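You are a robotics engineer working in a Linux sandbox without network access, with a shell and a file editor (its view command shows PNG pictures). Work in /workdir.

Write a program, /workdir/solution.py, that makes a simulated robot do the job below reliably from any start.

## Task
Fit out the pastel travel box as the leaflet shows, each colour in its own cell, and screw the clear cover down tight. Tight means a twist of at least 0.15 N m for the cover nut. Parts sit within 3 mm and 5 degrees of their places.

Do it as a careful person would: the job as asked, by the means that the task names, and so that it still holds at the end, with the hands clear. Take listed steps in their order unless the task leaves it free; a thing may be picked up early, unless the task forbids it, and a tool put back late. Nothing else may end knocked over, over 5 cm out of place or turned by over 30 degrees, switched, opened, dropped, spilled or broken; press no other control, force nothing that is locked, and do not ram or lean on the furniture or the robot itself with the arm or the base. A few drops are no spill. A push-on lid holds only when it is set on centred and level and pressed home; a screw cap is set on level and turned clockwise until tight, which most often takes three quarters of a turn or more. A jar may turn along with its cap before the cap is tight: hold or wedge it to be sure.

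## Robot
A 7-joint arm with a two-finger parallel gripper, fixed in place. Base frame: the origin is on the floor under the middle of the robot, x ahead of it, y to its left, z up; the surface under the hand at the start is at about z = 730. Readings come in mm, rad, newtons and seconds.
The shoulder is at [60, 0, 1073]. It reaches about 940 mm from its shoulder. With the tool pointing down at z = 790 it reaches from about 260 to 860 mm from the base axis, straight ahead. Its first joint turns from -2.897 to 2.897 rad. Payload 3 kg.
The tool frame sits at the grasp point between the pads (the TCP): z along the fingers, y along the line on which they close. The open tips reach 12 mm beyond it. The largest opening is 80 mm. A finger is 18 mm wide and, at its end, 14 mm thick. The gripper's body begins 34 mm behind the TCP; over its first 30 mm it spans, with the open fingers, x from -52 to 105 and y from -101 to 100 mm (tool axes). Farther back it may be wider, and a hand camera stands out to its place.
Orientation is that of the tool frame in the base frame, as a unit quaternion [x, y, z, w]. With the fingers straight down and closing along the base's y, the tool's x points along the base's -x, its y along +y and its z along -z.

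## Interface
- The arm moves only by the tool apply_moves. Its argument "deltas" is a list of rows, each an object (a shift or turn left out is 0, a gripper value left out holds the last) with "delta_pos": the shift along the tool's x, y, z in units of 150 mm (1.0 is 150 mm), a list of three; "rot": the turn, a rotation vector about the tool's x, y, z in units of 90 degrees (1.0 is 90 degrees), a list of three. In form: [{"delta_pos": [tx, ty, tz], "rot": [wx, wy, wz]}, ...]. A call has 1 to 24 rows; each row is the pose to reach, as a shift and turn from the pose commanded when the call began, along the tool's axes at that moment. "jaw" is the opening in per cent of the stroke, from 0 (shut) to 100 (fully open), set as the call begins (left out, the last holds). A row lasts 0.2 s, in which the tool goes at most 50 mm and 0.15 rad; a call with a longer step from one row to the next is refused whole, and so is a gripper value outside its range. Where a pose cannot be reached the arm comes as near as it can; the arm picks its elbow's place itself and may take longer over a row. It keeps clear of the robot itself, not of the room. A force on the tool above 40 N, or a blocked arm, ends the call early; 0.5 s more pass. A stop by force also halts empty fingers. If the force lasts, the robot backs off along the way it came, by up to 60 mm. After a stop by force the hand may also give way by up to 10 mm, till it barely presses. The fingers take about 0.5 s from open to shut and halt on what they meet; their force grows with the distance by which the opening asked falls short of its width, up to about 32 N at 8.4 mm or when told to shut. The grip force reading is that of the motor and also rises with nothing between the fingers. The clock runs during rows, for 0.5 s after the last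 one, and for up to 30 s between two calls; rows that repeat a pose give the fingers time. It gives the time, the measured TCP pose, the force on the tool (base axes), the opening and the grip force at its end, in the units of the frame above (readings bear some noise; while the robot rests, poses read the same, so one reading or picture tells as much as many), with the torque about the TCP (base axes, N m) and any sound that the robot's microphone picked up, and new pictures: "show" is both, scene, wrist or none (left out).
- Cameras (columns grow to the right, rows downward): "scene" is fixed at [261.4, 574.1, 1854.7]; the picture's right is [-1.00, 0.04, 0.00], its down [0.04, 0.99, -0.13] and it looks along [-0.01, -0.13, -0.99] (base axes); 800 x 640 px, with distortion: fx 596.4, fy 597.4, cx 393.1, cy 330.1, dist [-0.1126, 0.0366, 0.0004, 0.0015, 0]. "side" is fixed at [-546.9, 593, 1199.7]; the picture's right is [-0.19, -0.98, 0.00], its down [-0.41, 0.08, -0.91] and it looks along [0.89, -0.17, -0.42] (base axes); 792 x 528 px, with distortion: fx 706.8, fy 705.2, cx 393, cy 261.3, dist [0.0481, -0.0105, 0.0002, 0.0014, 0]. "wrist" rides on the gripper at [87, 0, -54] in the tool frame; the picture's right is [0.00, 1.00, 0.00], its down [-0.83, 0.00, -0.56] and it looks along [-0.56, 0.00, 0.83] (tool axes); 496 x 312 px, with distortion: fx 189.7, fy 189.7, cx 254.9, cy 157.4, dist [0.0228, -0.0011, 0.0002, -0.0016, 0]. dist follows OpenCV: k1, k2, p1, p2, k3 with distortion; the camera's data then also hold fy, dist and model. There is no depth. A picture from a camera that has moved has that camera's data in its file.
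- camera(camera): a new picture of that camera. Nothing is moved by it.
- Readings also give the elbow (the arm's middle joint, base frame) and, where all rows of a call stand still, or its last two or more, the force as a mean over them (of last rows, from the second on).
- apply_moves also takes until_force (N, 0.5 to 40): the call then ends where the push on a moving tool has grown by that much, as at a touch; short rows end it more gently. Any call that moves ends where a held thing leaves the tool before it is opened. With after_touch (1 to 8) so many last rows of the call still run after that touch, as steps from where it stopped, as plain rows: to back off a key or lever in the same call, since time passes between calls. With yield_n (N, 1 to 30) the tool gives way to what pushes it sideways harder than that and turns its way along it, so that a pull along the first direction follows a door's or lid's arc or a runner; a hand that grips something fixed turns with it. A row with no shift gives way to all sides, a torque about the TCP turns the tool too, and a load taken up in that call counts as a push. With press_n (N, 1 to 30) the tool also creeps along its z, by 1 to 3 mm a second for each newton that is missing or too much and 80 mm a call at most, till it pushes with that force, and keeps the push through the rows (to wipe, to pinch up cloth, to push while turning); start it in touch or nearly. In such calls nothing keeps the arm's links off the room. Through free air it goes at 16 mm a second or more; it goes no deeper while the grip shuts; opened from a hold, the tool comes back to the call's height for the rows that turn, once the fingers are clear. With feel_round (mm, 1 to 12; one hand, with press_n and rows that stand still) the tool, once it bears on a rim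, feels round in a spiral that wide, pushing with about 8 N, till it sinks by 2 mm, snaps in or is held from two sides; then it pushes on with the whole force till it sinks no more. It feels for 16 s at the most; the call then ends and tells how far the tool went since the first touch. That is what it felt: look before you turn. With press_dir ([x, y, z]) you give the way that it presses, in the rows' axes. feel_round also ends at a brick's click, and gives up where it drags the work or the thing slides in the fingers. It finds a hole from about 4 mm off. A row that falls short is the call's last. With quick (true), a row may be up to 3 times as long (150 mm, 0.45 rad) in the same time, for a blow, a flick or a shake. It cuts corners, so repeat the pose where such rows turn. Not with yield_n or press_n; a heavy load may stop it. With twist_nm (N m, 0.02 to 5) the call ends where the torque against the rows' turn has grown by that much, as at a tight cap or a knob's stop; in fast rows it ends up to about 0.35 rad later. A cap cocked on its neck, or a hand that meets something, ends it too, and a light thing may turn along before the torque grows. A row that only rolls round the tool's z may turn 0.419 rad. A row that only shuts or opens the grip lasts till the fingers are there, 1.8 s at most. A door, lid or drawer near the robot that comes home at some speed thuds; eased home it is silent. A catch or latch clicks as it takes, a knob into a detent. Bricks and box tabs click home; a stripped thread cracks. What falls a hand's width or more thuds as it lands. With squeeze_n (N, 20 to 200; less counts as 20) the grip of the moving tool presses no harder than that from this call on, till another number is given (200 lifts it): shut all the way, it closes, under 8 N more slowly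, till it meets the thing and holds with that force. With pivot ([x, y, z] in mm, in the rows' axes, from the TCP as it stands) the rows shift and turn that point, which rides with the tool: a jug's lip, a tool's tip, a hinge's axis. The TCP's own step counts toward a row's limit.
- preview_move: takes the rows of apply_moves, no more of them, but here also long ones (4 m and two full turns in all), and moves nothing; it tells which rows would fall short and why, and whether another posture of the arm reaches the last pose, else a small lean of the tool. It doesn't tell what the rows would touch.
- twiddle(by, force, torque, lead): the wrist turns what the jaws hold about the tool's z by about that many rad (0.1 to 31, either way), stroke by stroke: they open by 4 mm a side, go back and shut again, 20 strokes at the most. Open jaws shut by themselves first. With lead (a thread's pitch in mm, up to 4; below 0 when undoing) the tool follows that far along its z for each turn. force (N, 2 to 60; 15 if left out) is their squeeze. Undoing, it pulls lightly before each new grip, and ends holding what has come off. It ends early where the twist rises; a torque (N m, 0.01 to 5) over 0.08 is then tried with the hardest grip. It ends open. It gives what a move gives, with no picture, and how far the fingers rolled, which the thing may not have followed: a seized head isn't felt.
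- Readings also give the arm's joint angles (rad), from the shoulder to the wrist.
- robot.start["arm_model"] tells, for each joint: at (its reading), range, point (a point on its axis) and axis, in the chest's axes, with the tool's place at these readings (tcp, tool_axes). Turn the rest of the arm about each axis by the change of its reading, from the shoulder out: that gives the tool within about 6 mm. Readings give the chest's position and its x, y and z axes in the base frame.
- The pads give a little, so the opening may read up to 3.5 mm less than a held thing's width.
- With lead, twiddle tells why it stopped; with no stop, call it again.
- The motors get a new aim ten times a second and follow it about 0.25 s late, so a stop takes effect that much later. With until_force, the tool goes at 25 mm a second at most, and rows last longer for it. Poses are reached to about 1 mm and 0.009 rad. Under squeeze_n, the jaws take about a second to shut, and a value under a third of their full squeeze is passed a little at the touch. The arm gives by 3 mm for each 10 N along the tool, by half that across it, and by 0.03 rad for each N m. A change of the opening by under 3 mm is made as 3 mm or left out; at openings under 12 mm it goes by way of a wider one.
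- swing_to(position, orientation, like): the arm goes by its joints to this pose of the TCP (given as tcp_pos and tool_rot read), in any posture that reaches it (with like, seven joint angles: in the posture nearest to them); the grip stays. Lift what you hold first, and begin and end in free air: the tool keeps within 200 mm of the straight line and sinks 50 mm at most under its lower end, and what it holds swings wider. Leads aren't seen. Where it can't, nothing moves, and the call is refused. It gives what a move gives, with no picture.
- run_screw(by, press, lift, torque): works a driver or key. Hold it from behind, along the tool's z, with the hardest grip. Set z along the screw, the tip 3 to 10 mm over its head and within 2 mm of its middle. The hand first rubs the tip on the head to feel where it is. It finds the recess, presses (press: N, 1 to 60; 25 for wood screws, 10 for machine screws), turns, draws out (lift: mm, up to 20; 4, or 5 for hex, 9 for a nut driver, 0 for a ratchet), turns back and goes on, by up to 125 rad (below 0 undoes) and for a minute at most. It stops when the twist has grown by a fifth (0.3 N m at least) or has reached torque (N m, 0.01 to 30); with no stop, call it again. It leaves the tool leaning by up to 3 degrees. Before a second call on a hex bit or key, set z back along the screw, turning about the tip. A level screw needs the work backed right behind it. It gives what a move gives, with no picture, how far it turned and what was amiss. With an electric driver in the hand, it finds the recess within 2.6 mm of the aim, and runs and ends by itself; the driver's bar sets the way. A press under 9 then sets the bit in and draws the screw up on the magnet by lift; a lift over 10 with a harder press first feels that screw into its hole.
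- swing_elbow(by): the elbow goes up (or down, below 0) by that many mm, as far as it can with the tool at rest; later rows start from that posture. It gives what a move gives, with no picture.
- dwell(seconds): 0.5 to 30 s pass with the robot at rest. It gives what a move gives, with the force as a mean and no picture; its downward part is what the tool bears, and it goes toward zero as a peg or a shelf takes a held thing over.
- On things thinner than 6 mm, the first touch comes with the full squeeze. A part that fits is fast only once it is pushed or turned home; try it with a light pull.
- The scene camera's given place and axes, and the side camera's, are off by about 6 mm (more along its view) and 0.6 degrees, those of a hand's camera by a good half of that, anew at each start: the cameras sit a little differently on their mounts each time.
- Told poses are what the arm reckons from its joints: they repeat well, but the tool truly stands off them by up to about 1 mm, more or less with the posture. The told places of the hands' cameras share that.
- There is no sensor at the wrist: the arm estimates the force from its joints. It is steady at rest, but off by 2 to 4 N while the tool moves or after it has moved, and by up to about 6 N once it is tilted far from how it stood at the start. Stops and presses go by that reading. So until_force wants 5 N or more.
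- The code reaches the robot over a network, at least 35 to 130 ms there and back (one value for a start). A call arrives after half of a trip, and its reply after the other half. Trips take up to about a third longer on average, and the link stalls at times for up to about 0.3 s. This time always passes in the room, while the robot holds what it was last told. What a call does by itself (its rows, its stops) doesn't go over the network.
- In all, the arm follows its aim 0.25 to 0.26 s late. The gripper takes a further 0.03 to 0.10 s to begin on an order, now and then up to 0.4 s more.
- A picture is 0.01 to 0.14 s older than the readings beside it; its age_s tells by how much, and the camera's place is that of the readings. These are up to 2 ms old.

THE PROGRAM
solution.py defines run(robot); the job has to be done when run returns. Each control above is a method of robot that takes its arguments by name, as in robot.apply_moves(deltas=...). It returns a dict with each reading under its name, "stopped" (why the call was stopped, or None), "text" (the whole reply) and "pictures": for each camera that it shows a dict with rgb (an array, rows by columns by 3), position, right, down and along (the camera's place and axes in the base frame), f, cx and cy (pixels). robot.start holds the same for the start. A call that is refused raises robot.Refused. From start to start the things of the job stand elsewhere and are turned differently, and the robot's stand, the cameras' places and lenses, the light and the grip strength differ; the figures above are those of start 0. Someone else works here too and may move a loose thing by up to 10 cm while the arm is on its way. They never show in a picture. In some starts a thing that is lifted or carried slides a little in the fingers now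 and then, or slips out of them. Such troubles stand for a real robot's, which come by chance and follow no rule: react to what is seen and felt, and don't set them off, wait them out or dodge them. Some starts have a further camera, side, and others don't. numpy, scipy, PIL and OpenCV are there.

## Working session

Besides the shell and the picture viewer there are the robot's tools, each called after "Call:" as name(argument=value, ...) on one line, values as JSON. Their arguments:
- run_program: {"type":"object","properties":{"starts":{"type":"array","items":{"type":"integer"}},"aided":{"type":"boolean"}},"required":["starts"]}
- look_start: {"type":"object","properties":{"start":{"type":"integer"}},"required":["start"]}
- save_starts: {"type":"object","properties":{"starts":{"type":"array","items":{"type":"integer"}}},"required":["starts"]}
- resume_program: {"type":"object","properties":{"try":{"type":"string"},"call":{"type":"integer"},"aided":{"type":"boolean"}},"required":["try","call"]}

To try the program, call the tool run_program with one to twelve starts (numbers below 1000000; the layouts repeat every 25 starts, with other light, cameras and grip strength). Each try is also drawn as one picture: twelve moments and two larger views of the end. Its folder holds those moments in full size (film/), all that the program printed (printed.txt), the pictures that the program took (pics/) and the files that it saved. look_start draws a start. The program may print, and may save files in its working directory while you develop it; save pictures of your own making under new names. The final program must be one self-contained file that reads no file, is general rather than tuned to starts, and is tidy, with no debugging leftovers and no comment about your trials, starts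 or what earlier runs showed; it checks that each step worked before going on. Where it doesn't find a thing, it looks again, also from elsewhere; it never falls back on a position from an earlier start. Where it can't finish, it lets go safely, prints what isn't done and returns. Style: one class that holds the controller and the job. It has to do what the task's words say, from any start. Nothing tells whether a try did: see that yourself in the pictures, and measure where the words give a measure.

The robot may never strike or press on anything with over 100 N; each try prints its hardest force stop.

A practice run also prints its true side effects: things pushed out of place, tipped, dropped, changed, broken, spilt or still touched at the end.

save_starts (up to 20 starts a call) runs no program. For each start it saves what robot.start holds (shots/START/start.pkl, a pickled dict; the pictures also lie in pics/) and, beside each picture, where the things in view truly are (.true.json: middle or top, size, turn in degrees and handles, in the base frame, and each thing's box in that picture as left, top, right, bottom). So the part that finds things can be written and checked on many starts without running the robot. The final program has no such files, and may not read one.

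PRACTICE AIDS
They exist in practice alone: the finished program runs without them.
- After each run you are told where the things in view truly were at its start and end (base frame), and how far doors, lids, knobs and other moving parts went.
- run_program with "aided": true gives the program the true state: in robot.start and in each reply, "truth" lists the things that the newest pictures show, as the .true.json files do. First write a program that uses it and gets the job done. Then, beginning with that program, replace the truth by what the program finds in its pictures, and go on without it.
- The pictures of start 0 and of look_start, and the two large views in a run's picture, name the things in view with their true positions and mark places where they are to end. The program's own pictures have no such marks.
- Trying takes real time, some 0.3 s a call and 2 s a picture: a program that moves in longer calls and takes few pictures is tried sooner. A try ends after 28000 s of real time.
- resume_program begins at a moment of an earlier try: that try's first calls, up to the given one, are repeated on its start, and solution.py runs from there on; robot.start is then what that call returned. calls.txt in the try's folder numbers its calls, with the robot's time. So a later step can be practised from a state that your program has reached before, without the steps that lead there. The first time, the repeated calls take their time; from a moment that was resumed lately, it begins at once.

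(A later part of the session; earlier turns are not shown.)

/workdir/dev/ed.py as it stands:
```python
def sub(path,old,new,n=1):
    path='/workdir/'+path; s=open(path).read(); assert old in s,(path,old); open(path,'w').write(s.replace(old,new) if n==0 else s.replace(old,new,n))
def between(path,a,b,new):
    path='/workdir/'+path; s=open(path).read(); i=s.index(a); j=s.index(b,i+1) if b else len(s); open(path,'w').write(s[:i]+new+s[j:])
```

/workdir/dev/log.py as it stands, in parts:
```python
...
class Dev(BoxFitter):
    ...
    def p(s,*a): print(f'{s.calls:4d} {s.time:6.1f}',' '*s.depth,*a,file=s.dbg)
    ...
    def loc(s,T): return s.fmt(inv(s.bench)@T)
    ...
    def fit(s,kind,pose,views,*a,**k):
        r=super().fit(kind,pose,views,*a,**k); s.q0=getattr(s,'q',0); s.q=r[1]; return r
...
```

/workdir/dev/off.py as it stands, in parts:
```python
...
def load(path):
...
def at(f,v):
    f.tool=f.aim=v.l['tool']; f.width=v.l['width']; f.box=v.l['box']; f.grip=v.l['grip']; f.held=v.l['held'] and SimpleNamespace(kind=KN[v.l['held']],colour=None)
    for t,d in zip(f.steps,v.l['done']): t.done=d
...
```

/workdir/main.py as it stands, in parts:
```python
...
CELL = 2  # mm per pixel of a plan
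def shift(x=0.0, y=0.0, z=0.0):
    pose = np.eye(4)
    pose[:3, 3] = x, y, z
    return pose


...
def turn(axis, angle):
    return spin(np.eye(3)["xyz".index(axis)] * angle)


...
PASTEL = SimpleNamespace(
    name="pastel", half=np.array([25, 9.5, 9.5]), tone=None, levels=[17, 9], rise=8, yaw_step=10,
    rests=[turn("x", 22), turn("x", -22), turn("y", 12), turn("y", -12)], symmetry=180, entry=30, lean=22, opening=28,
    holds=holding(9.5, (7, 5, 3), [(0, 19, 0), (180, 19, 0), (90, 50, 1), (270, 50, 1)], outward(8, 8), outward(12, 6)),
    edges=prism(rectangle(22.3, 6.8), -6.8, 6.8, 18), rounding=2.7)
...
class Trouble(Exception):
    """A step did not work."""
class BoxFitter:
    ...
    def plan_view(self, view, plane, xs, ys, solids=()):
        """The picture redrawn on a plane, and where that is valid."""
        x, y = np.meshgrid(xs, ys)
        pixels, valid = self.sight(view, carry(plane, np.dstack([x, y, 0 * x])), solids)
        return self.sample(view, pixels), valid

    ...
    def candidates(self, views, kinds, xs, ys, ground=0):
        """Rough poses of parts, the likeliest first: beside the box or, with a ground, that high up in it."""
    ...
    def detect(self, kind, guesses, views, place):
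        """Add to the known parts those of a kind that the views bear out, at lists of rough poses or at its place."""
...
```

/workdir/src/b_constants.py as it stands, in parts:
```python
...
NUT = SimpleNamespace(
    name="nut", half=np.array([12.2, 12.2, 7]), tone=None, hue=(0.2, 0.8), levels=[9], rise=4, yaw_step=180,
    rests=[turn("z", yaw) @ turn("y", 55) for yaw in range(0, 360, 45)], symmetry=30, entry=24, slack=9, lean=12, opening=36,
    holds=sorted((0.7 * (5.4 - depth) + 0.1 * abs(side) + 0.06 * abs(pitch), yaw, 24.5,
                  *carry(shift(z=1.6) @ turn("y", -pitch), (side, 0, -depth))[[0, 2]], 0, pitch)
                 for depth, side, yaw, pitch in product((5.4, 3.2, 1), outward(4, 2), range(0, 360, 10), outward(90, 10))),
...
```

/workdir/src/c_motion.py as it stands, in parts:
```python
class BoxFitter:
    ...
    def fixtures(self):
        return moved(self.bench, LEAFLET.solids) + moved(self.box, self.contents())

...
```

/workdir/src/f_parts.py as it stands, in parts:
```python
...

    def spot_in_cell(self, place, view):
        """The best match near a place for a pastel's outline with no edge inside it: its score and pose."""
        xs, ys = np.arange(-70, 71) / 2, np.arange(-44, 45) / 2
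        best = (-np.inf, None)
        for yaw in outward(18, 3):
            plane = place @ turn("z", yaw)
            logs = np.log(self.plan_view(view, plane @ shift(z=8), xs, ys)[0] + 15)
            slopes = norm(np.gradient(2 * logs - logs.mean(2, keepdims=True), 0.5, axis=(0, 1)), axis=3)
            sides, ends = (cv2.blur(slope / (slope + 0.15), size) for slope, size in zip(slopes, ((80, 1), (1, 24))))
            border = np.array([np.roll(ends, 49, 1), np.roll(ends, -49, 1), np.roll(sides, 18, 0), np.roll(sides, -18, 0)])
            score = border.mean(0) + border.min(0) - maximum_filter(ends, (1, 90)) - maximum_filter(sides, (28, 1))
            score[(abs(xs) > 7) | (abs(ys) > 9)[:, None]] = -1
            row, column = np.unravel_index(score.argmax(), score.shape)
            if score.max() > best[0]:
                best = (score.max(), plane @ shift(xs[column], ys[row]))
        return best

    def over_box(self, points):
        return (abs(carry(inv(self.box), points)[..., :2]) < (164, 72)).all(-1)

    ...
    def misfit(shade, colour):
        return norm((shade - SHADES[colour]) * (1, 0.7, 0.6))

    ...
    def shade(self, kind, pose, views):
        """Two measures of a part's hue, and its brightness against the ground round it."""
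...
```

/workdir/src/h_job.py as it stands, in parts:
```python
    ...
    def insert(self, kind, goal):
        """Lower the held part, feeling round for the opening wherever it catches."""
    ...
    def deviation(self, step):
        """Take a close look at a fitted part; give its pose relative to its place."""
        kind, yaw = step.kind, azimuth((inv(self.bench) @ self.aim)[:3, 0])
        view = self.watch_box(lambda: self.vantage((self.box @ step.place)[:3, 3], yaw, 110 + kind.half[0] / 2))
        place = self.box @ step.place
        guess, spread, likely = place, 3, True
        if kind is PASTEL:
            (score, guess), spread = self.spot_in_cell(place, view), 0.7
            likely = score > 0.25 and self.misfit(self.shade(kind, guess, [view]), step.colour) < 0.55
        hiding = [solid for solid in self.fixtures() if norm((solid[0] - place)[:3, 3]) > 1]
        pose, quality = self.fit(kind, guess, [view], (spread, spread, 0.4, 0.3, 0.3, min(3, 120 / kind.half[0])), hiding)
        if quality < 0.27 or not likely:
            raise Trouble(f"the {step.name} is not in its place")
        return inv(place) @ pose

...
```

```bash
cd /workdir && cat src/g_hands.py; cat dev/log.py dev/off.py dev/ed.py dev/rs.sh dev/mk.sh
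```

```text
    # ---- taking and setting down ----

    def seat(self, kind, grip, place):
        """The tool pose that puts a part at its place with that grip, if the hand has room there."""
        obstacles = self.fixtures()
        poses = [self.box @ place @ turn("z", yaw) @ inv(grip) for yaw in range(0, 360, kind.symmetry)]
        for pose in sorted(poses, key=lambda p: abs(self.attitude(p)[2] - self.attitude(self.aim)[2])):
            if kind is PASTEL:
                pose = shift(z=RIM + 1.2 - self.tip_height(pose, kind.opening)) @ pose
            if (angle_between(pose[:3, 2], -UP) < kind.lean and self.reaches(pose)
                    and self.room([pose], kind.opening, obstacles) > 0.5):
                return pose
        return None

    def plan_grasp(self, part, place, dearest=np.inf, obstacles=None):
        """The best way to take a part: with room for the hand, and if possible fit for its place."""
        kind, obstacles = part.kind, obstacles or self.obstacles(part)
        obstacles = [solid for solid, gap in zip(obstacles, gaps([(part.pose, kind.half)], obstacles)[0]) if gap < 130]
        quarter = uprighting(part.pose) if kind in DIVIDERS else np.eye(4)
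        height, best = abs(quarter[:3, 2]) @ kind.half, None
        flat = height < kind.half[2]
        for cost, yaw, width, offset, level, roll, pitch in FLAT_HOLDS if flat else kind.holds:
            if cost >= dearest:
                break
            level += 9 * abs(np.sin(np.radians(pitch))) * flat
            side = quarter @ turn("z", yaw)
            pinch = shift(offset, 0, level) @ DOWN @ turn("y", pitch) @ shift(z=-TIP)
            tool = part.pose @ side @ shift(z=-height) @ turn("x", roll) @ shift(z=height) @ pinch
            cost += abs(self.attitude(tool)[2] - 200) / 1000 + angle_between(tool[:3, 2], -UP) / 100
            cost += 2 * sum(norm((tool - failed)[:3] * (30, 30, 30, 1)) < 9 for failed in self.failed_grasps)
            opening = width + max(10, 4 + 4 * height * abs(np.sin(np.radians(roll))))
            if cost >= dearest or not self.reaches(tool) or (gap := self.room([tool], opening, obstacles)) < 0.3:
                continue
            gap = min(gap, self.room([tool @ shift(z=-z) for z in (15, 45)], opening, obstacles))
            cost += 1.5 * max(0, 3 - gap)
            if gap >= 0.3 and cost < dearest:
                grip = inv(side @ pinch)
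                square = not flat and width < 30 and not (roll and kind is PASTEL)
                direct = square and self.seat(kind, grip, place) is not None
                cost += 4 * (not direct)
                if cost < dearest:
                    dearest, best = cost, SimpleNamespace(cost=cost, tool=tool, grip=grip, width=width,
                                                          opening=opening, direct=direct, gap=gap)
        return best

    def view_part(self, part, yaw):
        self.travel(self.vantage(part.pose[:3, 3], yaw, 130 + part.kind.half[0] / 3), opening=40)
        return self.look()

    def locate(self, part, views):
        """Correct a part's pose from close views."""
        pose, quality = self.examine(part.kind, part.pose, views, self.scenery(part))
        if quality < 0.35 or part.colour and self.misfit(self.shade(PASTEL, pose, views), part.colour) > 0.6:
            raise Trouble(f"the {part.kind.name} is not where it was")
        part.pose, part.quality = pose, quality

    def take(self, part, place):
        """Pick a part up; tell whether this grip will do for its place."""
        def plan():
            found = self.plan_grasp(part, place)
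            if found is None:
                raise Trouble(f"the hand cannot get at the {part.kind.name}")
            return found

        grasp = plan()
        heading = azimuth((inv(self.bench) @ grasp.tool)[:3, 0])
        aside = 50 * (part.kind in DIVIDERS) * (1 if self.attitude(grasp.tool)[2] < 200 else -1)
        views = [self.view_part(part, heading + aside)]
        self.locate(part, views)
        for _ in range(3):
            grasp = plan()
            self.travel(grasp.tool @ shift(z=-45), grasp.opening)
            before = part.pose
            views = views[:1] + [self.look()]
            self.locate(part, views)
            correction = part.pose @ inv(before)
            if is_small(inv(before) @ part.pose, 2, 3):
                break
        goal = correction @ grasp.tool
        self.failed_grasps.append(goal)
        self.move(goal @ shift(z=-22))
        if self.move(goal, 5, until_force=8) and norm((goal - self.tool)[:3, 3]) > 2.5:
            raise Trouble(f"the fingers met something on their way to the {part.kind.name}")
        missed = (inv(self.tool) @ goal)[:3, 3]
        self.set_jaws(0)
        if not grasp.width - 3.5 < self.width < grasp.width + 2.5 or self.width < 1.5:
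            raise Trouble(f"the fingers did not close on the {part.kind.name}")
        self.held, self.grip = part, shift(missed[0], 0, missed[2]) @ grasp.grip
        if self.follow([goal @ shift(z=-z) for z in (3, 8, 16, 30, 45)], jaw=0) or self.width < 1.5:
            raise Trouble(f"the {part.kind.name} did not come up")
        self.failed_grasps.pop()
        return grasp.direct

    def measure_grip(self, view, spread):
        """Correct where the held part sits in the fingers; give how far its corners have shifted."""
        kind = self.held.kind
        edges = kind.edges @ self.grip[:3, :3].T
        edges[:, 0] += self.grip[:3, 3]
        model = SimpleNamespace(**{**vars(kind), "edges": edges})
        pose, firm = self.fit(model, self.tool, [view], (0.7, 0.4, 0.7, 0.3, 0.5, 0.3), starts=20)
        slid, quality = self.fit(model, self.tool, [view], spread)
        if quality > firm + 0.12:
            pose = slid
        elif firm < 0.25:
            return 0
        grip = inv(self.tool) @ pose @ self.grip
        change = norm(carry(grip, CORNERS * kind.half) - carry(self.grip, CORNERS * kind.half), axis=1).max()
        self.grip = grip
        return change

    def release(self, opening):
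        """Open the fingers and draw them back."""
        self.set_jaws(opening)
        self.held = self.grip = None
        self.follow([shift(z=z) @ self.aim for z in (5, 15, 40)])

    def tool_for(self, pose):
        """The tool pose that has the held part at a pose on the mat, or as near as the finger tips allow."""
        tool = pose @ inv(self.grip)
        return shift(z=max(0, 0.6 - self.tip_height(tool, self.width + 9))) @ tool

    def set_down(self, pose):
        """Put the held part down at a pose on the bench."""
        part, goal = self.held, self.tool_for(pose)
        self.travel(shift(z=40) @ goal)
        self.move(shift(z=10) @ goal)
        self.move(shift(z=-3) @ goal, 3, until_force=5)
        part.pose = pose
        self.release(self.width + 9)

    def free_pose(self, poses, room):
        """The first of the poses at which the held part has room and the hand can put it."""
        kind, scenery = self.held.kind, self.scenery() + moved(self.bench, HOLDERS)
        obstacles = self.obstacles()
        for pose in poses:
            if (self.lies_within(kind, pose) and gaps(moved(pose, kind.solids), scenery).min() > room
                    and self.reaches(tool := self.tool_for(pose)) and self.room([tool], self.width + 9, obstacles) > 0.3):
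                return pose
        return None

    def park(self, shunned=None):
        """Set the held part down on a free and handy spot of the mat, or else where it was taken from.

        Where setting it level would lean the hand too far, the part is left to tip the rest of the way.
        """
        kind, now = self.held.kind, self.tool @ self.grip
        level = turn("z", azimuth(now[:3, 0])) @ inv(uprighting(now) if kind in DIVIDERS else np.eye(4))
        lean = swing((level @ inv(self.grip))[:3, 2], -UP)
        rest = spin(unit(lean) * max(0, norm(lean) - 32)) @ level
        spots = [carry(self.bench, (x, y, abs(rest[2, :3]) @ kind.half))
                 for x, y in product(range(-380, 381, 20), range(-170, 61, 20))]
        spots = sorted((spot for spot in spots if shunned is None or norm(spot - shunned.pose[:3, 3]) > 200),
                       key=lambda spot: norm(spot - self.bench[:3, 3]) + norm(spot - now[:3, 3]) / 2)
        for room in (30, 18, 6):
            poses = (shift(*spot) @ turn("z", yaw) @ rest for spot, yaw in product(spots, outward(180, 30)))
            pose = self.free_pose((p for p in poses if self.lies_within(kind, p, -MAT_X + 15, MAT_X - 15)), room)
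            if pose is not None:
                return self.set_down(pose)
        return self.set_down(self.held.pose)

    def fingertip(self, path, obstacles, yaws, lean=40):
        """The pose, relative to a frame, that rests the shut fingers on it and can follow it along a path; or None."""
        for pitch, yaw in product(outward(lean, 10), yaws):
            pose = turn("z", yaw) @ DOWN @ turn("y", pitch) @ shift(9 * np.sign(pitch), 0, -TIP)
            tools = [frame @ pose for frame in path]
            if all(map(self.reaches, tools)) and self.room(tools + [shift(z=28) @ tools[0]], 0, obstacles) > 1:
                return pose
        return None

    def push(self, start, way, opening=0, force=7):
        """Lower the fingers at a tool pose and push with them along a way; give how far they got."""
        self.travel(shift(z=35) @ start, opening)
        if self.move(start, 4, until_force=6) and self.tool[2, 3] > start[2, 3] + 3:
            raise Trouble("the fingers met something on their way down")
        self.move(shift(*way) @ start, 4, until_force=force)
        distance = (self.tool - start)[:3, 3] @ unit(way)
        self.move(shift(*unit(way) * -5) @ self.aim, 3)
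        self.rise(35)
        return distance

    def drag(self, start, goal):
        """Press lightly on a part with the shut fingers at one tool pose, and take it along to another."""
        self.travel(shift(z=28) @ start, opening=0)
        self.move(shift(z=10) @ start)
        self.move(shift(z=-4) @ start, 2, until_force=5)
        sunk = shift(z=self.tool[2, 3] - start[2, 3] - 2.5)
        self.follow([sunk @ start] * 2 + self.line(sunk @ start, sunk @ goal, 1) + [sunk @ goal] * 2)
        self.rise(28)

    def has_lane(self, solids, way, obstacles):
        """Whether solids can slide along a way without running into anything."""
        allowed = np.minimum(1, gaps(solids, obstacles).min(0) - 1)
        return all((gaps(moved(shift(*way * t), solids), obstacles).min(0) > allowed).all() for t in np.linspace(0, 1, 12))

    def lanes(self, part, place):
        """The ways by which a part can slide, a divider only lengthwise, to where the hand can take it."""
        kind, obstacles = part.kind, self.obstacles(part)
        for distance, angle in product((30, 60, 100, 140, 180), range(0, 360, 180 if kind in DIVIDERS else 45)):
            way = turn("z", azimuth(part.pose[:3, 0]) + angle)[:3, 0] * distance
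            target = SimpleNamespace(kind=kind, pose=shift(*way) @ part.pose)
            if (self.lies_within(kind, target.pose) and self.has_lane(moved(part.pose, kind.solids), way, obstacles)
                    and self.plan_grasp(target, place, 3 if kind in DIVIDERS else 7, obstacles)):
                yield way, angle % 90 == 0

    def shove(self, part, place):
        """Push a part from behind, or draw it under the finger tips, into the open; tell whether there was a way."""
        def along(frame, way):
            return [shift(*way * t) @ frame for t in np.linspace(0, 1, 8)]

        kind, obstacles = part.kind, self.obstacles(part)
        corners = carry(part.pose, CORNERS * kind.half)
        for way, square in self.lanes(part, place):
            ahead, heading = unit(way), turn("z", azimuth(way))
            rear = corners[np.argsort(corners @ ahead)[:4]]
            for height in (2, 8) * square:
                behind = shift(*(rear.mean(0) - 24 * ahead)[:2], rear[:, 2].min() + height) @ heading
                touch = self.fingertip(along(behind, way + 15 * ahead), obstacles, (0, 180, 90, 270))
                run_up = 0 if touch is None else self.room([behind @ touch], 0, moved(part.pose, kind.solids))
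                if run_up > 3:
                    pushed = self.push(behind @ touch, way + ahead * run_up) - run_up
                    part.pose = shift(*ahead * max(pushed, 0)) @ part.pose
                    return True
            top = shift(*(part.pose[:3, 3] + UP * kind.half[2] - 3 * ahead)) @ turn("z", azimuth(part.pose[:3, 0]))
            touch = None if kind in DIVIDERS else self.fingertip(along(top, way), obstacles, (90, 270, 60, 120, 240, 300))
            if touch is not None:
                self.drag(top @ touch, shift(*way) @ top @ touch)
                part.pose = shift(*way) @ part.pose
                return True
        return False

    def shift_box(self, part, place):
        """Push the box a little way off a part beside it, from the inside; tell whether that was of use."""
        box, solids = self.box, moved(self.box, self.contents())
        side = -np.sign(carry(inv(box), part.pose[:3, 3])[1])
        way = box[:3, 1] * side * 20
        start = box @ shift(0, 41 * side, FLOOR + 5) @ turn("z", -90) @ DOWN @ shift(z=-TIP)
        others = [solid for solid in self.obstacles(part) if not any(np.allclose(solid[0], own) for own, _ in solids)]
        if not (norm((box - self.bench)[:3, 3] + way) < 32 and self.reaches(start) and self.room([start], 60, solids) > 2
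                and gaps(moved(part.pose, part.kind.solids), solids).min() < 40 and self.has_lane(solids, way, others)
                and self.plan_grasp(part, place, 3, others + moved(shift(*way), solids))):
            return False
        self.box = shift(*unit(way) * (self.push(start, way * 1.25, 60, 15) - 5)) @ box
        self.regain_box()
        return True

    def make_way(self, part, place):
        """See to it that the hand can get at a part, by pushing it or the box or by moving small neighbours aside."""
        def distance(other):
            return gaps([(other.pose, other.kind.half)], [(part.pose, part.kind.half)]).min()

        for _ in range(5):
            grasp = self.plan_grasp(part, place)
            if grasp and grasp.gap > 2:
                return
            self.locate(part, [self.view_part(part, -90)])
            if self.shift_box(part, place) or not (grasp and grasp.direct) and self.shove(part, place):
                continue
            neighbours = [other for other in sorted(self.parts, key=distance) if other is not part
                          and other.kind in (PASTEL, NUT) and distance(other) < 130 and self.plan_grasp(other, place)]
            if grasp or not neighbours:
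                return
            self.take(neighbours[0], place)
            self.park(part)

    def lies_within(self, kind, pose, left=-640, right=460):
        x, y, _ = carry(inv(self.bench) @ pose, CORNERS * kind.half).T
        return -195 < y.min() and y.max() < 280 and left < x.min() and x.max() < right

    def stand_up(self):
        """Let a divider that is held flat tip off the mat's edge, and push it upright against that edge."""
        part, obstacles = self.held, self.obstacles()
        here = carry(inv(self.bench), self.tool[:3, 3])
        down = np.sign((self.tool @ self.grip)[2, 1])
        brink = shift(2.5, 0, MAT_STEP + 2) @ turn("z", -90 * down) @ turn("x", 90 * down)
        start, span = shift(33, 0, 1.6), part.kind.half[0]
        spots = sorted(product((-1, 1), np.arange(span - 190, 280 - span, 15)),
                       key=lambda spot: abs(spot[0] * MAT_X - here[0]) / 4 + abs(spot[1] + 60))
        for (room, lean), (side, y) in product(((25, 0), (8, 0), (8, 10)), spots):
            wall = self.bench @ shift(side * MAT_X, y, -MAT_STEP) @ turn("z", 90 - 90 * side)
            if self.free_pose([wall @ brink], room) is None:
                continue
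            touch = self.fingertip([wall @ start @ shift(x) for x in (4, -12)], obstacles, (0, 180), lean)
            if touch is not None:
                break
        else:
            return self.park()
        self.travel(self.vantage(wall[:3, 3], -90, 150))
        view = self.look()
        wall = self.fit(MAT, self.bench, [view], (2, 0, 0, 0, 0, 0), self.scenery())[0] @ inv(self.bench) @ wall
        self.measure_grip(view, (3, 0.3, 1, 0.3, 2, 0.3))
        self.set_down(wall @ brink)
        self.push(wall @ start @ touch, -33 * wall[:3, 0])
        part.pose = wall @ shift(2.5, 0, 8) @ turn("z", 90)



import pickle, time, traceback
np.set_printoptions(precision=1,suppress=True,linewidth=200)
class Dev(BoxFitter):
    def __init__(s,robot):
        s.log=[]; s.tag=''; s.t0=time.time(); s.time=0; s.calls=0; s.dbg=open('dbg.txt','w',buffering=1); s.states=[]; s.depth=0; super().__init__(robot); s.calls=0
    def p(s,*a): print(f'{s.calls:4d} {s.time:6.1f}',' '*s.depth,*a,file=s.dbg)
    def note(s,r):
        s.time=r['time_s']; s.reply=r; s.calls+=1; super().note(r); getattr(s,'ws',[]).append(s.width)
        snd=[l for l in r['text'].split('\n') if 'sound' in l.lower()]
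        if s.bench is not None and (r['stopped'] or snd or 'strokes' in r): s.p('STOP' if r['stopped'] else 'note',s.inb(s.tool),'F',s.box[:3,:3].T@s.force,'w',s.width,(r['stopped'] or '')[:90],snd or '',r.get('fingers rolled',''))
        return r
    def look(s,camera='wrist'):
        o=s.robot.camera(camera=camera); s.calls+=1; p=o['pictures'][camera]; v=s.view_of(p,camera=='wrist'); v.n=len(s.log)
        s.log.append(dict(p,tool=s.tool,width=s.width,cam=camera,tag=s.tag,truth=o.get('truth'),time=s.time,box=s.box,grip=s.grip,held=s.held and s.held.kind.name,done=[t.done for t in s.steps])); return v
    def fmt(s,L): return f"[{L[0,3]:.1f} {L[1,3]:.1f} {L[2,3]:.1f} | {azimuth(L[:3,0]):.1f} p{np.degrees(np.arcsin(np.clip(L[2,0],-1,1))):.1f} r{np.degrees(np.arctan2(L[2,1],abs(L[2,2]))):.1f}]"
    def loc(s,T): return s.fmt(inv(s.bench)@T)
    def inb(s,T): return s.fmt(inv(s.box)@T)
    def save(s):
        pickle.dump(dict(log=s.log,box=s.box,bench=s.bench,lens=s.lens,white=s.white,start={k:v for k,v in s.robot.start.items() if k!='pictures'}),open('log.pkl','wb'))
    def snap(s):
        s.states.append(dict(call=s.calls,box=s.box,bench=s.bench,lens=s.lens,white=s.white,aim=s.aim,done=[t.done for t in s.steps],parts=[(p.kind.name,p.colour,p.pose,p.quality) for p in s.parts]))
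        pickle.dump(s.states,open('states.pkl','wb'))
    def fit(s,kind,pose,views,*a,**k):
        r=super().fit(kind,pose,views,*a,**k); s.q0=getattr(s,'q',0); s.q=r[1]; return r
    def settle(s,g):
        e=inv(g)@s.tool; c=s.calls; super().settle(g)
        if s.calls>c and (norm(e[:3,3])>2 or abs(s.joints[2])>.6): s.p('settle',s.loc(g),e[:3,3],rotation_of(e),s.joints)
    def find_box(s):
        super().find_box(); s.p('box',s.loc(s.box),'lens',s.lens[:3,3],rotation_of(s.lens))
    def push(s,a,way,*o):
        s.p('push',s.loc(a),s.bench[:3,:3].T@way); r=super().push(a,way,*o); s.p('pushed',round(r,1)); return r
    def survey(s,*a):
        s.tag='survey'; super().survey(*a); s.p('survey',len(s.parts),'to pic',len(s.log)-1)
        for p in s.parts: s.p('   ',p.colour or p.kind.name,round(p.quality,2),s.loc(p.pose))
    def plan_grasp(s,*a):
        t=time.time(); g=super().plan_grasp(*a); s.gt=time.time()-t
        if g: s.g=g
        elif len(a)<3: s.p('no grasp',s.loc(a[0].pose),round(s.gt,1))
        return g
    def drag(s,a,b):
        s.p('drag',s.loc(a),'->',s.loc(b)); return super().drag(a,b)
    def locate(s,part,views):
        try: super().locate(part,views)
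        finally: s.p('locate',[v.n for v in views],part.colour or '',s.loc(part.pose),round(part.quality,2))
    def take(s,part,place):
        s.tag='take'
        try: return super().take(part,place)
        finally:
            if hasattr(s,'g'): s.p('take',s.loc(s.g.tool),f'gap {s.g.gap:.1f} cost {s.g.cost:.1f} direct {s.g.direct} t {s.gt:.1f} w {s.width}',s.fmt(s.grip) if s.held else '')
    def fit_box(s,pose,view,spread):
        p,q=super().fit_box(pose,view,spread); s.p('box',[view.n],s.fmt(inv(s.box)@p),round(s.q0,2),round(s.q,2),'LOW'*int(q<.3)); return p,q
    def measure_grip(s,view,*a):
        r=super().measure_grip(view,*a); s.p('grip',view.n,s.fmt(s.grip),round(s.q0,2),round(s.q,2),round(r,1)); return r
    def present(s,step):
        s.tag='present'; g=super().present(step); s.p('goal',s.inb(g),'off',s.fmt(inv(g)@s.tool)); return g
    def wrench(s,w):
        s.ws=[]; a=s.inb(s.tool); j=s.joints[6]; r=super().wrench(w); s.p('wrench',r,a,*s.ws,'j7',round(j,1),round(s.joints[6],1),'F',s.force); return r
    def press(s,*a):
        r=super().press(*a); s.p('proud',round(r,1)); return r
    def deviation(s,step):
        s.tag='inspect'; r=np.eye(4)
        try: r=super().deviation(step); return r
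        finally: s.p('inspect',len(s.log)-1,s.fmt(r),round(s.q,2),step.colour or '')
    def restore(s,S):
        s.box,s.bench,s.lens,s.white,s.aim=(np.array(S[k]) for k in ('box','bench','lens','white','aim'))
        for t,d in zip(s.steps,S['done']): t.done=d
        s.parts=[SimpleNamespace(kind=[k for k in KINDS if k.name==n][0],colour=c,pose=np.array(p),quality=q) for n,c,p,q in S['parts']]
    def rise(s,h):
        super().rise(h)
    def set_down(s,pose):
        s.p('set down',s.loc(pose)); super().set_down(pose)
    def install(s,step):
        s.snap(); s.p('==',s.steps.index(step) if False else [t is step for t in s.steps].index(True),step.colour or step.kind.name,f'real {time.time()-s.t0:.0f}'); s.depth=2
        try: super().install(step)
        except Trouble as t: s.p('TROUBLE',t); raise
        finally: s.depth=0
    def regain_box(s):
        b=s.box; super().regain_box(); s.p('regain',len(s.log)-1,s.fmt(inv(b)@s.box))
    def let_go(s):
        s.p('== recover'); s.tag='recover'
        try: super().let_go()
        except Trouble as t: s.p('TROUBLE',t); raise
def run(robot):
    s=Dev(robot)
    try: s.work()
    except Exception: s.p(traceback.format_exc()); raise
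    finally: s.save(); print('done',sum(t.done for t in s.steps),'real',round(time.time()-s.t0))
import sys,pickle,json,glob,time; sys.path.insert(0,'/workdir'); sys.path.insert(0,'/workdir/dev')
from main import *
from sheet import sheet
np.set_printoptions(precision=1,suppress=True,linewidth=200)
KN={k.name:k for k in KINDS}
def load(path):
    if not path.startswith('/'): path='/workdir/runs/'+path
    D=pickle.load(open(path+'/log.pkl','rb')); f=BoxFitter(SimpleNamespace(start=D['start'])); f.path=path
    f.box,f.bench,f.lens=D['box'],D['bench'],D['lens']; V=[]; f.aim=f.tool
    if 'leaflet' in D: f.bench=D['leaflet']@shift(19.3,-152.6)
    for i,l in enumerate(D['log']):
        f.tool=l['tool']; f.width=l['width']; v=f.view_of(l,l['cam']=='wrist'); v.tag=l['tag']; v.truth=l['truth']; v.n=i; v.rgb=l['rgb']; v.l=l; V.append(v)
    f.D=D
    if 'white' in D: f.white=D['white']
    else: w=np.median(f.colours(V[2:12],f.box@shift(z=9),(110,35)),0); f.white=w/w.mean()
    return f,V
def state(f,i):
    S=pickle.load(open(f.path+'/states.pkl','rb'))[i]; f.box,f.aim=S['box'],S['aim']
    for t,d in zip(f.steps,S['done']): t.done=d
    f.parts=[SimpleNamespace(kind=KN[n],colour=c,pose=p,quality=q) for n,c,p,q in S['parts']]
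def at(f,v):
    f.tool=f.aim=v.l['tool']; f.width=v.l['width']; f.box=v.l['box']; f.grip=v.l['grip']; f.held=v.l['held'] and SimpleNamespace(kind=KN[v.l['held']],colour=None)
    for t,d in zip(f.steps,v.l['done']): t.done=d
def truths(V):
    T=[]
    for v in V:
        for t in v.truth or []:
            if not any(u['name']==t['name'] and norm(np.subtract(u['centre'],t['centre']))<8 for u in T): T.append(t)
    return T
def fmt(L): return f"[{L[0,3]:.1f} {L[1,3]:.1f} {L[2,3]:.1f} | {azimuth(L[:3,0]):.1f} p{np.degrees(np.arcsin(np.clip(L[2,0],-1,1))):.1f} r{np.degrees(np.arctan2(L[2,1],abs(L[2,2]))):.1f}]"
def loc(s,T): return fmt(inv(s.bench)@T)
def draw(f,v,items,sc=2):
    im=cv2.resize(v.rgb,None,fx=sc,fy=sc,interpolation=cv2.INTER_CUBIC)
    for kind,pose in items:
        e=kind.edges; c=inv(pose)@f.eye(v); fa=(np.einsum("nfk,nk->nf", e[:, 4:], c[:3, 3] - e[:, 0]) > 0).any(1)
        px,ok=f.sight(v,carry(pose,e[:,0]))
        for p in px[ok&fa]: cv2.circle(im,tuple(np.round(((p+.5)*sc-.5)*16).astype(int)),10,(0,255,0),-1,cv2.LINE_AA,4)
    return im
RUNS={int(p.split('start')[1]):p for p in sorted(glob.glob('/workdir/runs/009_*')+glob.glob('/workdir/runs/010_*'))}
def sub(path,old,new,n=1):
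    path='/workdir/'+path; s=open(path).read(); assert old in s,(path,old); open(path,'w').write(s.replace(old,new) if n==0 else s.replace(old,new,n))
def between(path,a,b,new):
    path='/workdir/'+path; s=open(path).read(); i=s.index(a); j=s.index(b,i+1) if b else len(s); open(path,'w').write(s[:i]+new+s[j:])
#!/bin/bash
# rs.sh run index 'python statements using s'
cd /workdir; python dev/st.py $1 $2 > /tmp/state.py; printf 'def JOB(s):\n    %s\n' "$3" >> /tmp/state.py; dev/mk.sh dev/log.py /tmp/state.py dev/x9.py; python -c "import solution"
#!/bin/bash
# mk.sh [dev files...] : builds main.py from src and solution.py = main + dev files
cd /workdir; cat src/*.py > main.py; cat main.py "$@" > solution.py
```

```bash
cd /workdir && cat > /tmp/e1.py <<'EOF'
import sys; sys.path.insert(0,'/workdir/dev')
from ed import *
between('src/f_parts.py','    def spot_in_cell','    def over_box','''    def find_span(self, view, frame, half, play, breadth):
        """The best pair of edges along a frame's x with no edge between them: its score and its middle."""
        offsets = np.arange(-4 * (half + play + 2), 4 * (half + play + 2) + 1) / 4
        image = self.plan_view(view, frame @ shift(z=8), offsets, np.arange(-breadth, breadth + 0.1, 0.5))[0]
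        logs = np.log(image + 15).mean(0)
        slopes = norm(np.gradient(2 * logs - logs.mean(1, keepdims=True), 0.25, axis=0), axis=1)
        edge = slopes / (slopes + 1)
        return max((edge[[i - h, i + h]].mean() + edge[[i - h, i + h]].min() - 2 * edge[i - h + 10:i + h - 9].max(), offsets[i])
                   for i in np.flatnonzero(abs(offsets) <= play) for h in range(int(4 * half) - 4, int(4 * half) + 3))

    def spot_in_cell(self, place, view):
        """The best match near a place for a pastel's top: its score and the pastel's pose."""
        length, width, _ = PASTEL.half
        sides, y, yaw = max((*self.find_span(view, place @ turn("z", yaw + 90), width, 8, 18), yaw) for yaw in range(-18, 19))
        pose = place @ turn("z", yaw) @ shift(y=y)
        ends, x = self.find_span(view, pose, length, 6, 6)
        return min(sides, ends), pose @ shift(x)

''')
between('src/h_job.py','        guess, spread, likely','        return inv(place) @ pose','''        if kind is PASTEL:
            score, pose = self.spot_in_cell(place, view)
            present = score > 0.24 and self.misfit(self.shade(kind, pose, [view]), step.colour) < 0.55
        else:
            hiding = [solid for solid in self.fixtures() if norm((solid[0] - place)[:3, 3]) > 1]
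            pose, quality = self.fit(kind, place, [view], (3, 3, 0.4, 0.3, 0.3, min(3, 120 / kind.half[0])), hiding)
            present = quality > 0.27
        if not present:
            raise Trouble(f"the {step.name} is not in its place")
''')
sub('src/g_hands.py','if quality < 0.35 or part.colour','if quality < 0.28 or part.colour')
sub('dev/log.py',"    def restore(s,S):","""    def spot_in_cell(s,*a):
        r=super().spot_in_cell(*a); s.q=r[0]; return r
    def restore(s,S):""")
EOF
python /tmp/e1.py; dev/mk.sh dev/log.py; grep -n -i -B3 -A25 "TROUBLE" runs/039_start46/dbg.txt | cut -c1-170 | head -150
```

```text
205- 368  490.8  == 14 grey real 481
206- 370  494.4    locate [101] grey [-333.2 137.5 8.9 | 99.4 p0.1 r-0.0] 0.5
207- 370  494.4    take [-332.8 135.5 23.2 | -80.6 p-10.1 r-0.0] gap 9.8 cost 0.7 direct True t 0.0 w 39.9 
208: 370  494.4    TROUBLE the pastel is not where it was
209- 370  494.4  == recover
210- 374  499.9  box [102] [-0.1 -0.0 0.0 | 0.1 p0.0 r0.0] 0.7 0.69 
211- 374  499.9  box [102] [-0.1 -0.0 0.0 | 0.1 p0.0 r0.0] 0.7 0.69 
212- 374  499.9  regain 102 [-0.1 -0.0 0.0 | 0.1 p0.0 r0.0]
213- 423  565.9  survey 5 to pic 126
214- 423  565.9      cover 0.66 [282.8 0.2 3.2 | 90.1 p-0.0 r-0.1]
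215- 423  565.9      brown 0.62 [-194.2 -71.9 9.7 | 97.9 p-0.0 r0.0]
216- 423  565.9      black 0.6 [-426.0 -149.8 9.0 | 15.3 p15.7 r-7.2]
217- 423  565.9      grey 0.53 [-333.2 137.5 9.0 | 99.2 p0.0 r-0.0]
218- 423  565.9      nut 0.62 [428.2 -136.7 2.5 | 177.4 p54.4 r-0.0]
219- 423  565.9  == 14 grey real 562
220- 425  582.9    locate [127] grey [-332.6 136.9 9.5 | 98.2 p0.0 r-0.0] 0.37
221- 427  584.3    locate [127, 128] grey [-332.9 136.9 9.7 | 98.4 p0.1 r-0.0] 0.36
222- 431  590.3    take [-332.3 134.8 23.8 | -81.8 p-10.0 r-0.0] gap 10.4 cost 0.7 direct True t 0.1 w 18.0 [0.9 -0.0 14.9 | 180.0 p10.0 r0.0]
223- 434  595.3    box [129] [0.2 0.5 0.0 | -0.0 p0.0 r0.0] 0.7 0.69 
224- 434  595.3    grip 129 [0.2 0.2 14.4 | -180.0 p10.0 r-0.0] 0.52 0.56 0.9
225- 436  596.8    box [130] [-0.3 -0.0 0.0 | -0.0 p0.0 r0.0] 0.66 0.65 
226- 436  596.8    grip 130 [0.1 0.2 14.3 | -180.0 p10.1 r-0.0] 0.53 0.55 0.2
227- 437  597.9    goal [-34.4 -38.2 44.6 | -180.0 p-10.1 r-0.0] off [-3.1 0.4 -14.0 | -0.1 p-0.1 r0.2]
228- 442  604.1    box [131] [0.1 -0.3 0.0 | 0.1 p0.0 r0.0] 0.71 0.72 
229- 442  604.1    inspect 131 [-0.8 1.3 -0.0 | 0.8 p-0.0 r-0.0] 0.48 grey
230- 442  604.1    drag [-32.7 -36.3 40.0 | 91.0 p0.0 r0.0] -> [-31.9 -37.6 40.0 | 90.2 p0.0 r0.0]
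231- 448  619.0    STOP [-32.8 -36.5 40.2 | 90.8 p0.0 r0.0] F [-0.9 -0.5  1.2] w 0.0 stopped in row 8: the force on the tool changed by as much as was asked; the commande
232- 453  626.1    box [132] [0.0 -0.1 0.0 | -0.1 p0.0 r0.0] 0.68 0.63 
233- 453  626.1    inspect 132 [0.8 0.5 0.0 | -0.7 p0.0 r-0.0] 0.44 grey
--
315- 744  963.9    box [167] [0.1 0.4 0.0 | 0.0 p0.0 r0.0] 0.53 0.5 
316- 744  963.9    inspect 167 [0.1 -0.7 0.0 | 0.2 p-0.0 r0.0] 0.54 
317- 744  963.9  == 19 nut real 945
318: 744  963.9    TROUBLE the nut is not to be seen
319- 744  963.9  == recover
320- 749  974.8  box [168] [0.1 0.0 0.0 | 0.0 p0.0 r0.0] 0.58 0.58 
321- 749  974.8  box [168] [0.1 0.0 0.0 | 0.0 p0.0 r0.0] 0.58 0.58 
322- 749  974.8  regain 168 [0.1 0.0 0.0 | 0.0 p0.0 r0.0]
323- 797 1031.6  survey 1 to pic 192
324- 797 1031.6      nut 0.36 [444.3 40.4 -1.1 | 0.0 p-0.0 r0.0]
325- 797 1031.6  == 19 nut real 999
326- 799 1048.2    locate [193]  [445.4 40.6 0.9 | 5.0 p54.7 r-0.0] 0.37
327- 803 1061.2    locate [193, 194]  [440.6 39.9 2.5 | -172.7 p81.3 r-0.0] 0.49
328- 806 1071.7    locate [193, 195]  [440.1 39.9 3.8 | -172.7 p84.2 r0.0] 0.54
329- 810 1077.6    take [441.1 40.0 9.2 | -172.7 p-8.7 r0.0] gap 4.3 cost 9.6 direct False t 3.6 w 23.1 [1.9 -0.0 6.7 | 0.0 p-90.0 r-0.0]
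330- 810 1077.6    set down [160.0 -110.0 14.1 | -82.3 p58.0 r-0.0]
331- 812 1083.0    settle [160.3 -111.9 60.8 | -82.3 p-32.0 r0.0] [-0.2  0.1 -0.2] [-0.1 -0.  -0.1] [-0.4  0.6  0.6  2.5 -0.2 -0.3 -0.7]
332- 818 1103.9    locate [196]  [160.0 -110.0 14.1 | -82.3 p58.0 r-0.0] 0.54
333- 818 1103.9    take [159.5 -106.6 21.2 | -82.3 p18.0 r0.0] gap 6.7 cost 6.6 direct False t 6.9 w 39.9 
334: 818 1103.9    TROUBLE the nut is not where it was
335- 818 1103.9  == recover
336- 823 1111.0  box [197] [0.2 -0.0 0.0 | 0.0 p0.0 r0.0] 0.58 0.6 
337- 823 1111.0  box [197] [0.2 -0.0 0.0 | -0.0 p0.0 r0.0] 0.58 0.6 
338- 823 1111.0  regain 197 [0.2 -0.0 0.0 | -0.0 p0.0 r0.0]
339- 874 1173.2  survey 1 to pic 221
340- 874 1173.2      nut 0.66 [161.3 -120.9 7.9 | 0.0 p-0.0 r0.0]
341- 874 1173.2  == 19 nut real 1106
342- 876 1185.9    locate [222]  [160.7 -120.7 7.2 | 0.0 p0.0 r0.0] 0.78
343- 878 1187.3    locate [222, 223]  [160.7 -120.6 7.6 | 0.0 p-0.0 r-0.0] 0.74
344- 882 1192.8    take [160.7 -120.7 15.4 | -90.0 p-0.0 r-0.0] gap 3.4 cost 0.0 direct True t 0.1 w 23.1 [-0.1 0.0 8.3 | -90.0 p-0.0 r0.0]
345- 884 1195.4    box [224] [-0.3 0.4 0.0 | -0.1 p0.0 r0.0] 0.58 0.55 
346- 884 1195.4    grip 224 [-0.8 0.4 7.5 | -90.0 p0.0 r0.1] 0.54 0.63 1.1
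347- 886 1196.8    box [225] [-0.2 -0.4 0.0 | -0.1 p0.0 r0.0] 0.51 0.45 
348- 886 1196.8    grip 225 [-0.8 0.6 7.9 | -90.0 p0.1 r0.4] 0.54 0.6 0.5
349- 887 1197.8    goal [-143.0 -0.5 48.8 | -60.0 p-0.4 r-0.1] off [-0.2 0.0 -20.6 | -0.1 p0.3 r-0.1]
350- 888 1199.5    STOP [-142.5 -0.8 55.5 | -59.9 p-0.6 r0.2] F [-0.6  0.8  2. ] w 23.1 stopped in row 5: the force on the tool changed by as much as was asked; the comma
351- 892 1207.3    box [226] [0.5 0.3 0.0 | 0.3 p0.0 r0.0] 0.56 0.54 
352- 915 1232.5    wrench False [-143.9 0.2 54.9 | 94.8 p-0.1 r-0.0] 24.6 24.6 24.6 24.6 24.6 24.6 24.6 24.6 24.6 24.6 24.6 24.6 24.6 24.6 24.6 24.6 24.6 24.6 24.6 35.7 3
353- 936 1254.5    wrench False [-144.2 -0.2 54.7 | 95.2 p-0.1 r-0.0] 24.6 24.6 24.6 24.6 24.6 24.6 24.6 24.6 24.6 24.6 24.6 24.6 24.6 24.6 24.6 24.6 24.6 24.6 24.6 35.7 
354- 957 1276.7    wrench False [-144.0 -0.3 53.7 | 94.9 p0.1 r0.2] 24.6 24.6 24.6 24.6 24.6 24.6 24.6 24.6 24.6 24.6 24.6 24.6 24.6 24.6 24.6 24.6 24.6 24.6 24.6 35.7 35
355- 978 1298.6    wrench False [-144.3 0.1 53.3 | 95.2 p-0.3 r0.0] 24.6 24.6 24.6 24.6 24.6 24.6 24.6 24.6 24.6 24.6 24.6 24.6 24.6 24.6 24.6 24.6 24.6 24.6 24.6 35.7 35
356- 999 1320.8    wrench False [-144.1 0.6 52.6 | 95.2 p-0.0 r0.1] 24.6 24.6 24.6 24.6 24.6 24.6 24.6 24.6 24.6 24.6 24.6 24.6 24.6 24.6 24.6 24.6 24.6 24.6 24.6 35.7 35
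357-1003 1324.1    box [227] [-1.0 -0.1 0.0 | 0.0 p0.0 r0.0] 0.55 0.52 
358-1026 1349.2    wrench False [-144.0 -0.0 51.2 | 94.8 p-0.1 r0.2] 24.6 24.6 24.6 24.6 24.6 24.6 24.6 24.6 24.6 24.6 24.6 24.6 24.6 24.6 24.6 24.6 24.6 24.6 24.6 35.7 3
359-1047 1371.4    wrench False [-144.0 0.1 50.7 | 95.2 p-0.0 r0.1] 24.6 24.6 24.6 24.6 24.6 24.6 24.6 24.6 24.6 24.6 24.6 24.6 24.6 24.6 24.6 24.6 24.6 24.6 24.6 35.7 35
```

```bash
cd /workdir && cat > /tmp/e2.py <<'EOF'
import sys; sys.path.insert(0,'/workdir/dev')
from ed import *
sub('src/b_constants.py','''    rests=[turn("z", yaw) @ turn("y", 55) for yaw in range(0, 360, 45)], symmetry=30, entry=24, slack=9, lean=12, opening=36,
''','''    rests=[turn("z", yaw) @ turn("y", tilt) for yaw, tilt in product(range(0, 360, 45), (55, 85))],
    symmetry=30, entry=24, slack=9, lean=12, opening=36,
''')
EOF
python /tmp/e2.py; dev/mk.sh dev/log.py; cat > /tmp/t1.py <<'EOF'
import sys; sys.path.insert(0,'/workdir/dev')
from off import *
f,V=load('039_start46')
sv=[v for v in V if v.tag=='survey']
print([v.n for v in sv])
for rng in ((12,31),(103,120),(169,186)):
    views=[v for v in sv if rng[0]<=v.n<=rng[1]]
    at(f,views[-1]); f.parts=[]
    t=time.time()
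    c=f.candidates(views,[NUT],np.arange(-660, 500, CELL), np.arange(-206, 290, CELL))['nut']
    print([(round(s,2),loc(f,p)) for s,p in c[:7]])
    f.detect(NUT,[c],views,None)
    print(rng,[(round(p.quality,2),loc(f,p.pose)) for p in f.parts],round(time.time()-t))
EOF
python /tmp/t1.py
```

```text
[12, 13, 14, 15, 16, 17, 18, 19, 20, 21, 22, 23, 24, 25, 26, 27, 28, 29, 103, 104, 105, 106, 107, 108, 109, 110, 111, 112, 113, 114, 115, 116, 117, 118, 119, 120, 121, 122, 123, 124, 125, 126, 169, 170, 171, 172, 173, 174, 175, 176, 177, 178, 179, 180, 181, 182, 183, 184, 185, 186, 187, 188, 189, 190, 191, 192, 198, 199, 200, 201, 202, 203, 204, 205, 206, 207, 208, 209, 210, 211, 212, 213, 214, 215, 216, 217, 218, 219, 220, 221]
[(np.float64(0.99), '[440.0 38.0 5.0 | 0.0 p0.0 r0.0]'), (np.float64(0.96), '[426.0 -136.0 5.0 | 0.0 p0.0 r0.0]'), (np.float64(0.88), '[-92.0 118.0 5.0 | 0.0 p0.0 r0.0]'), (np.float64(0.86), '[-2.0 118.0 5.0 | 0.0 p0.0 r0.0]'), (np.float64(0.83), '[-510.0 38.0 5.0 | 0.0 p0.0 r0.0]'), (np.float64(0.83), '[-446.0 -104.0 5.0 | 0.0 p0.0 r0.0]'), (np.float64(0.82), '[-414.0 -96.0 5.0 | 0.0 p0.0 r0.0]')]
(12, 31) [(np.float64(0.63), '[428.0 -136.9 2.4 | 176.3 p55.7 r0.0]'), (np.float64(0.6), '[439.9 39.8 3.2 | -173.7 p88.4 r0.0]')] 6
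[(np.float64(0.99), '[440.0 38.0 5.0 | 0.0 p0.0 r0.0]'), (np.float64(0.96), '[426.0 -136.0 5.0 | 0.0 p0.0 r0.0]'), (np.float64(0.8), '[-194.0 -88.0 5.0 | 0.0 p0.0 r0.0]'), (np.float64(0.78), '[-198.0 -56.0 5.0 | 0.0 p0.0 r0.0]'), (np.float64(0.73), '[-246.0 116.0 5.0 | 0.0 p0.0 r0.0]'), (np.float64(0.72), '[-156.0 118.0 5.0 | 0.0 p0.0 r0.0]'), (np.float64(0.71), '[-36.0 -78.0 5.0 | 0.0 p0.0 r0.0]')]
(103, 120) [(np.float64(0.62), '[428.2 -136.7 2.5 | 177.4 p54.3 r0.0]'), (np.float64(0.59), '[440.6 40.1 2.8 | -173.7 p87.1 r-0.0]')] 5
[(np.float64(0.99), '[440.0 38.0 5.0 | 0.0 p0.0 r0.0]'), (np.float64(0.72), '[58.0 116.0 5.0 | 0.0 p0.0 r0.0]'), (np.float64(0.72), '[-156.0 116.0 5.0 | 0.0 p0.0 r0.0]'), (np.float64(0.7), '[150.0 116.0 5.0 | 0.0 p0.0 r0.0]'), (np.float64(0.7), '[-2.0 118.0 5.0 | 0.0 p0.0 r0.0]'), (np.float64(0.69), '[-92.0 116.0 5.0 | 0.0 p0.0 r0.0]'), (np.float64(0.69), '[-246.0 118.0 5.0 | 0.0 p0.0 r0.0]')]
(169, 186) [(np.float64(0.6), '[440.4 40.0 2.7 | -174.0 p87.4 r0.0]')] 5
```

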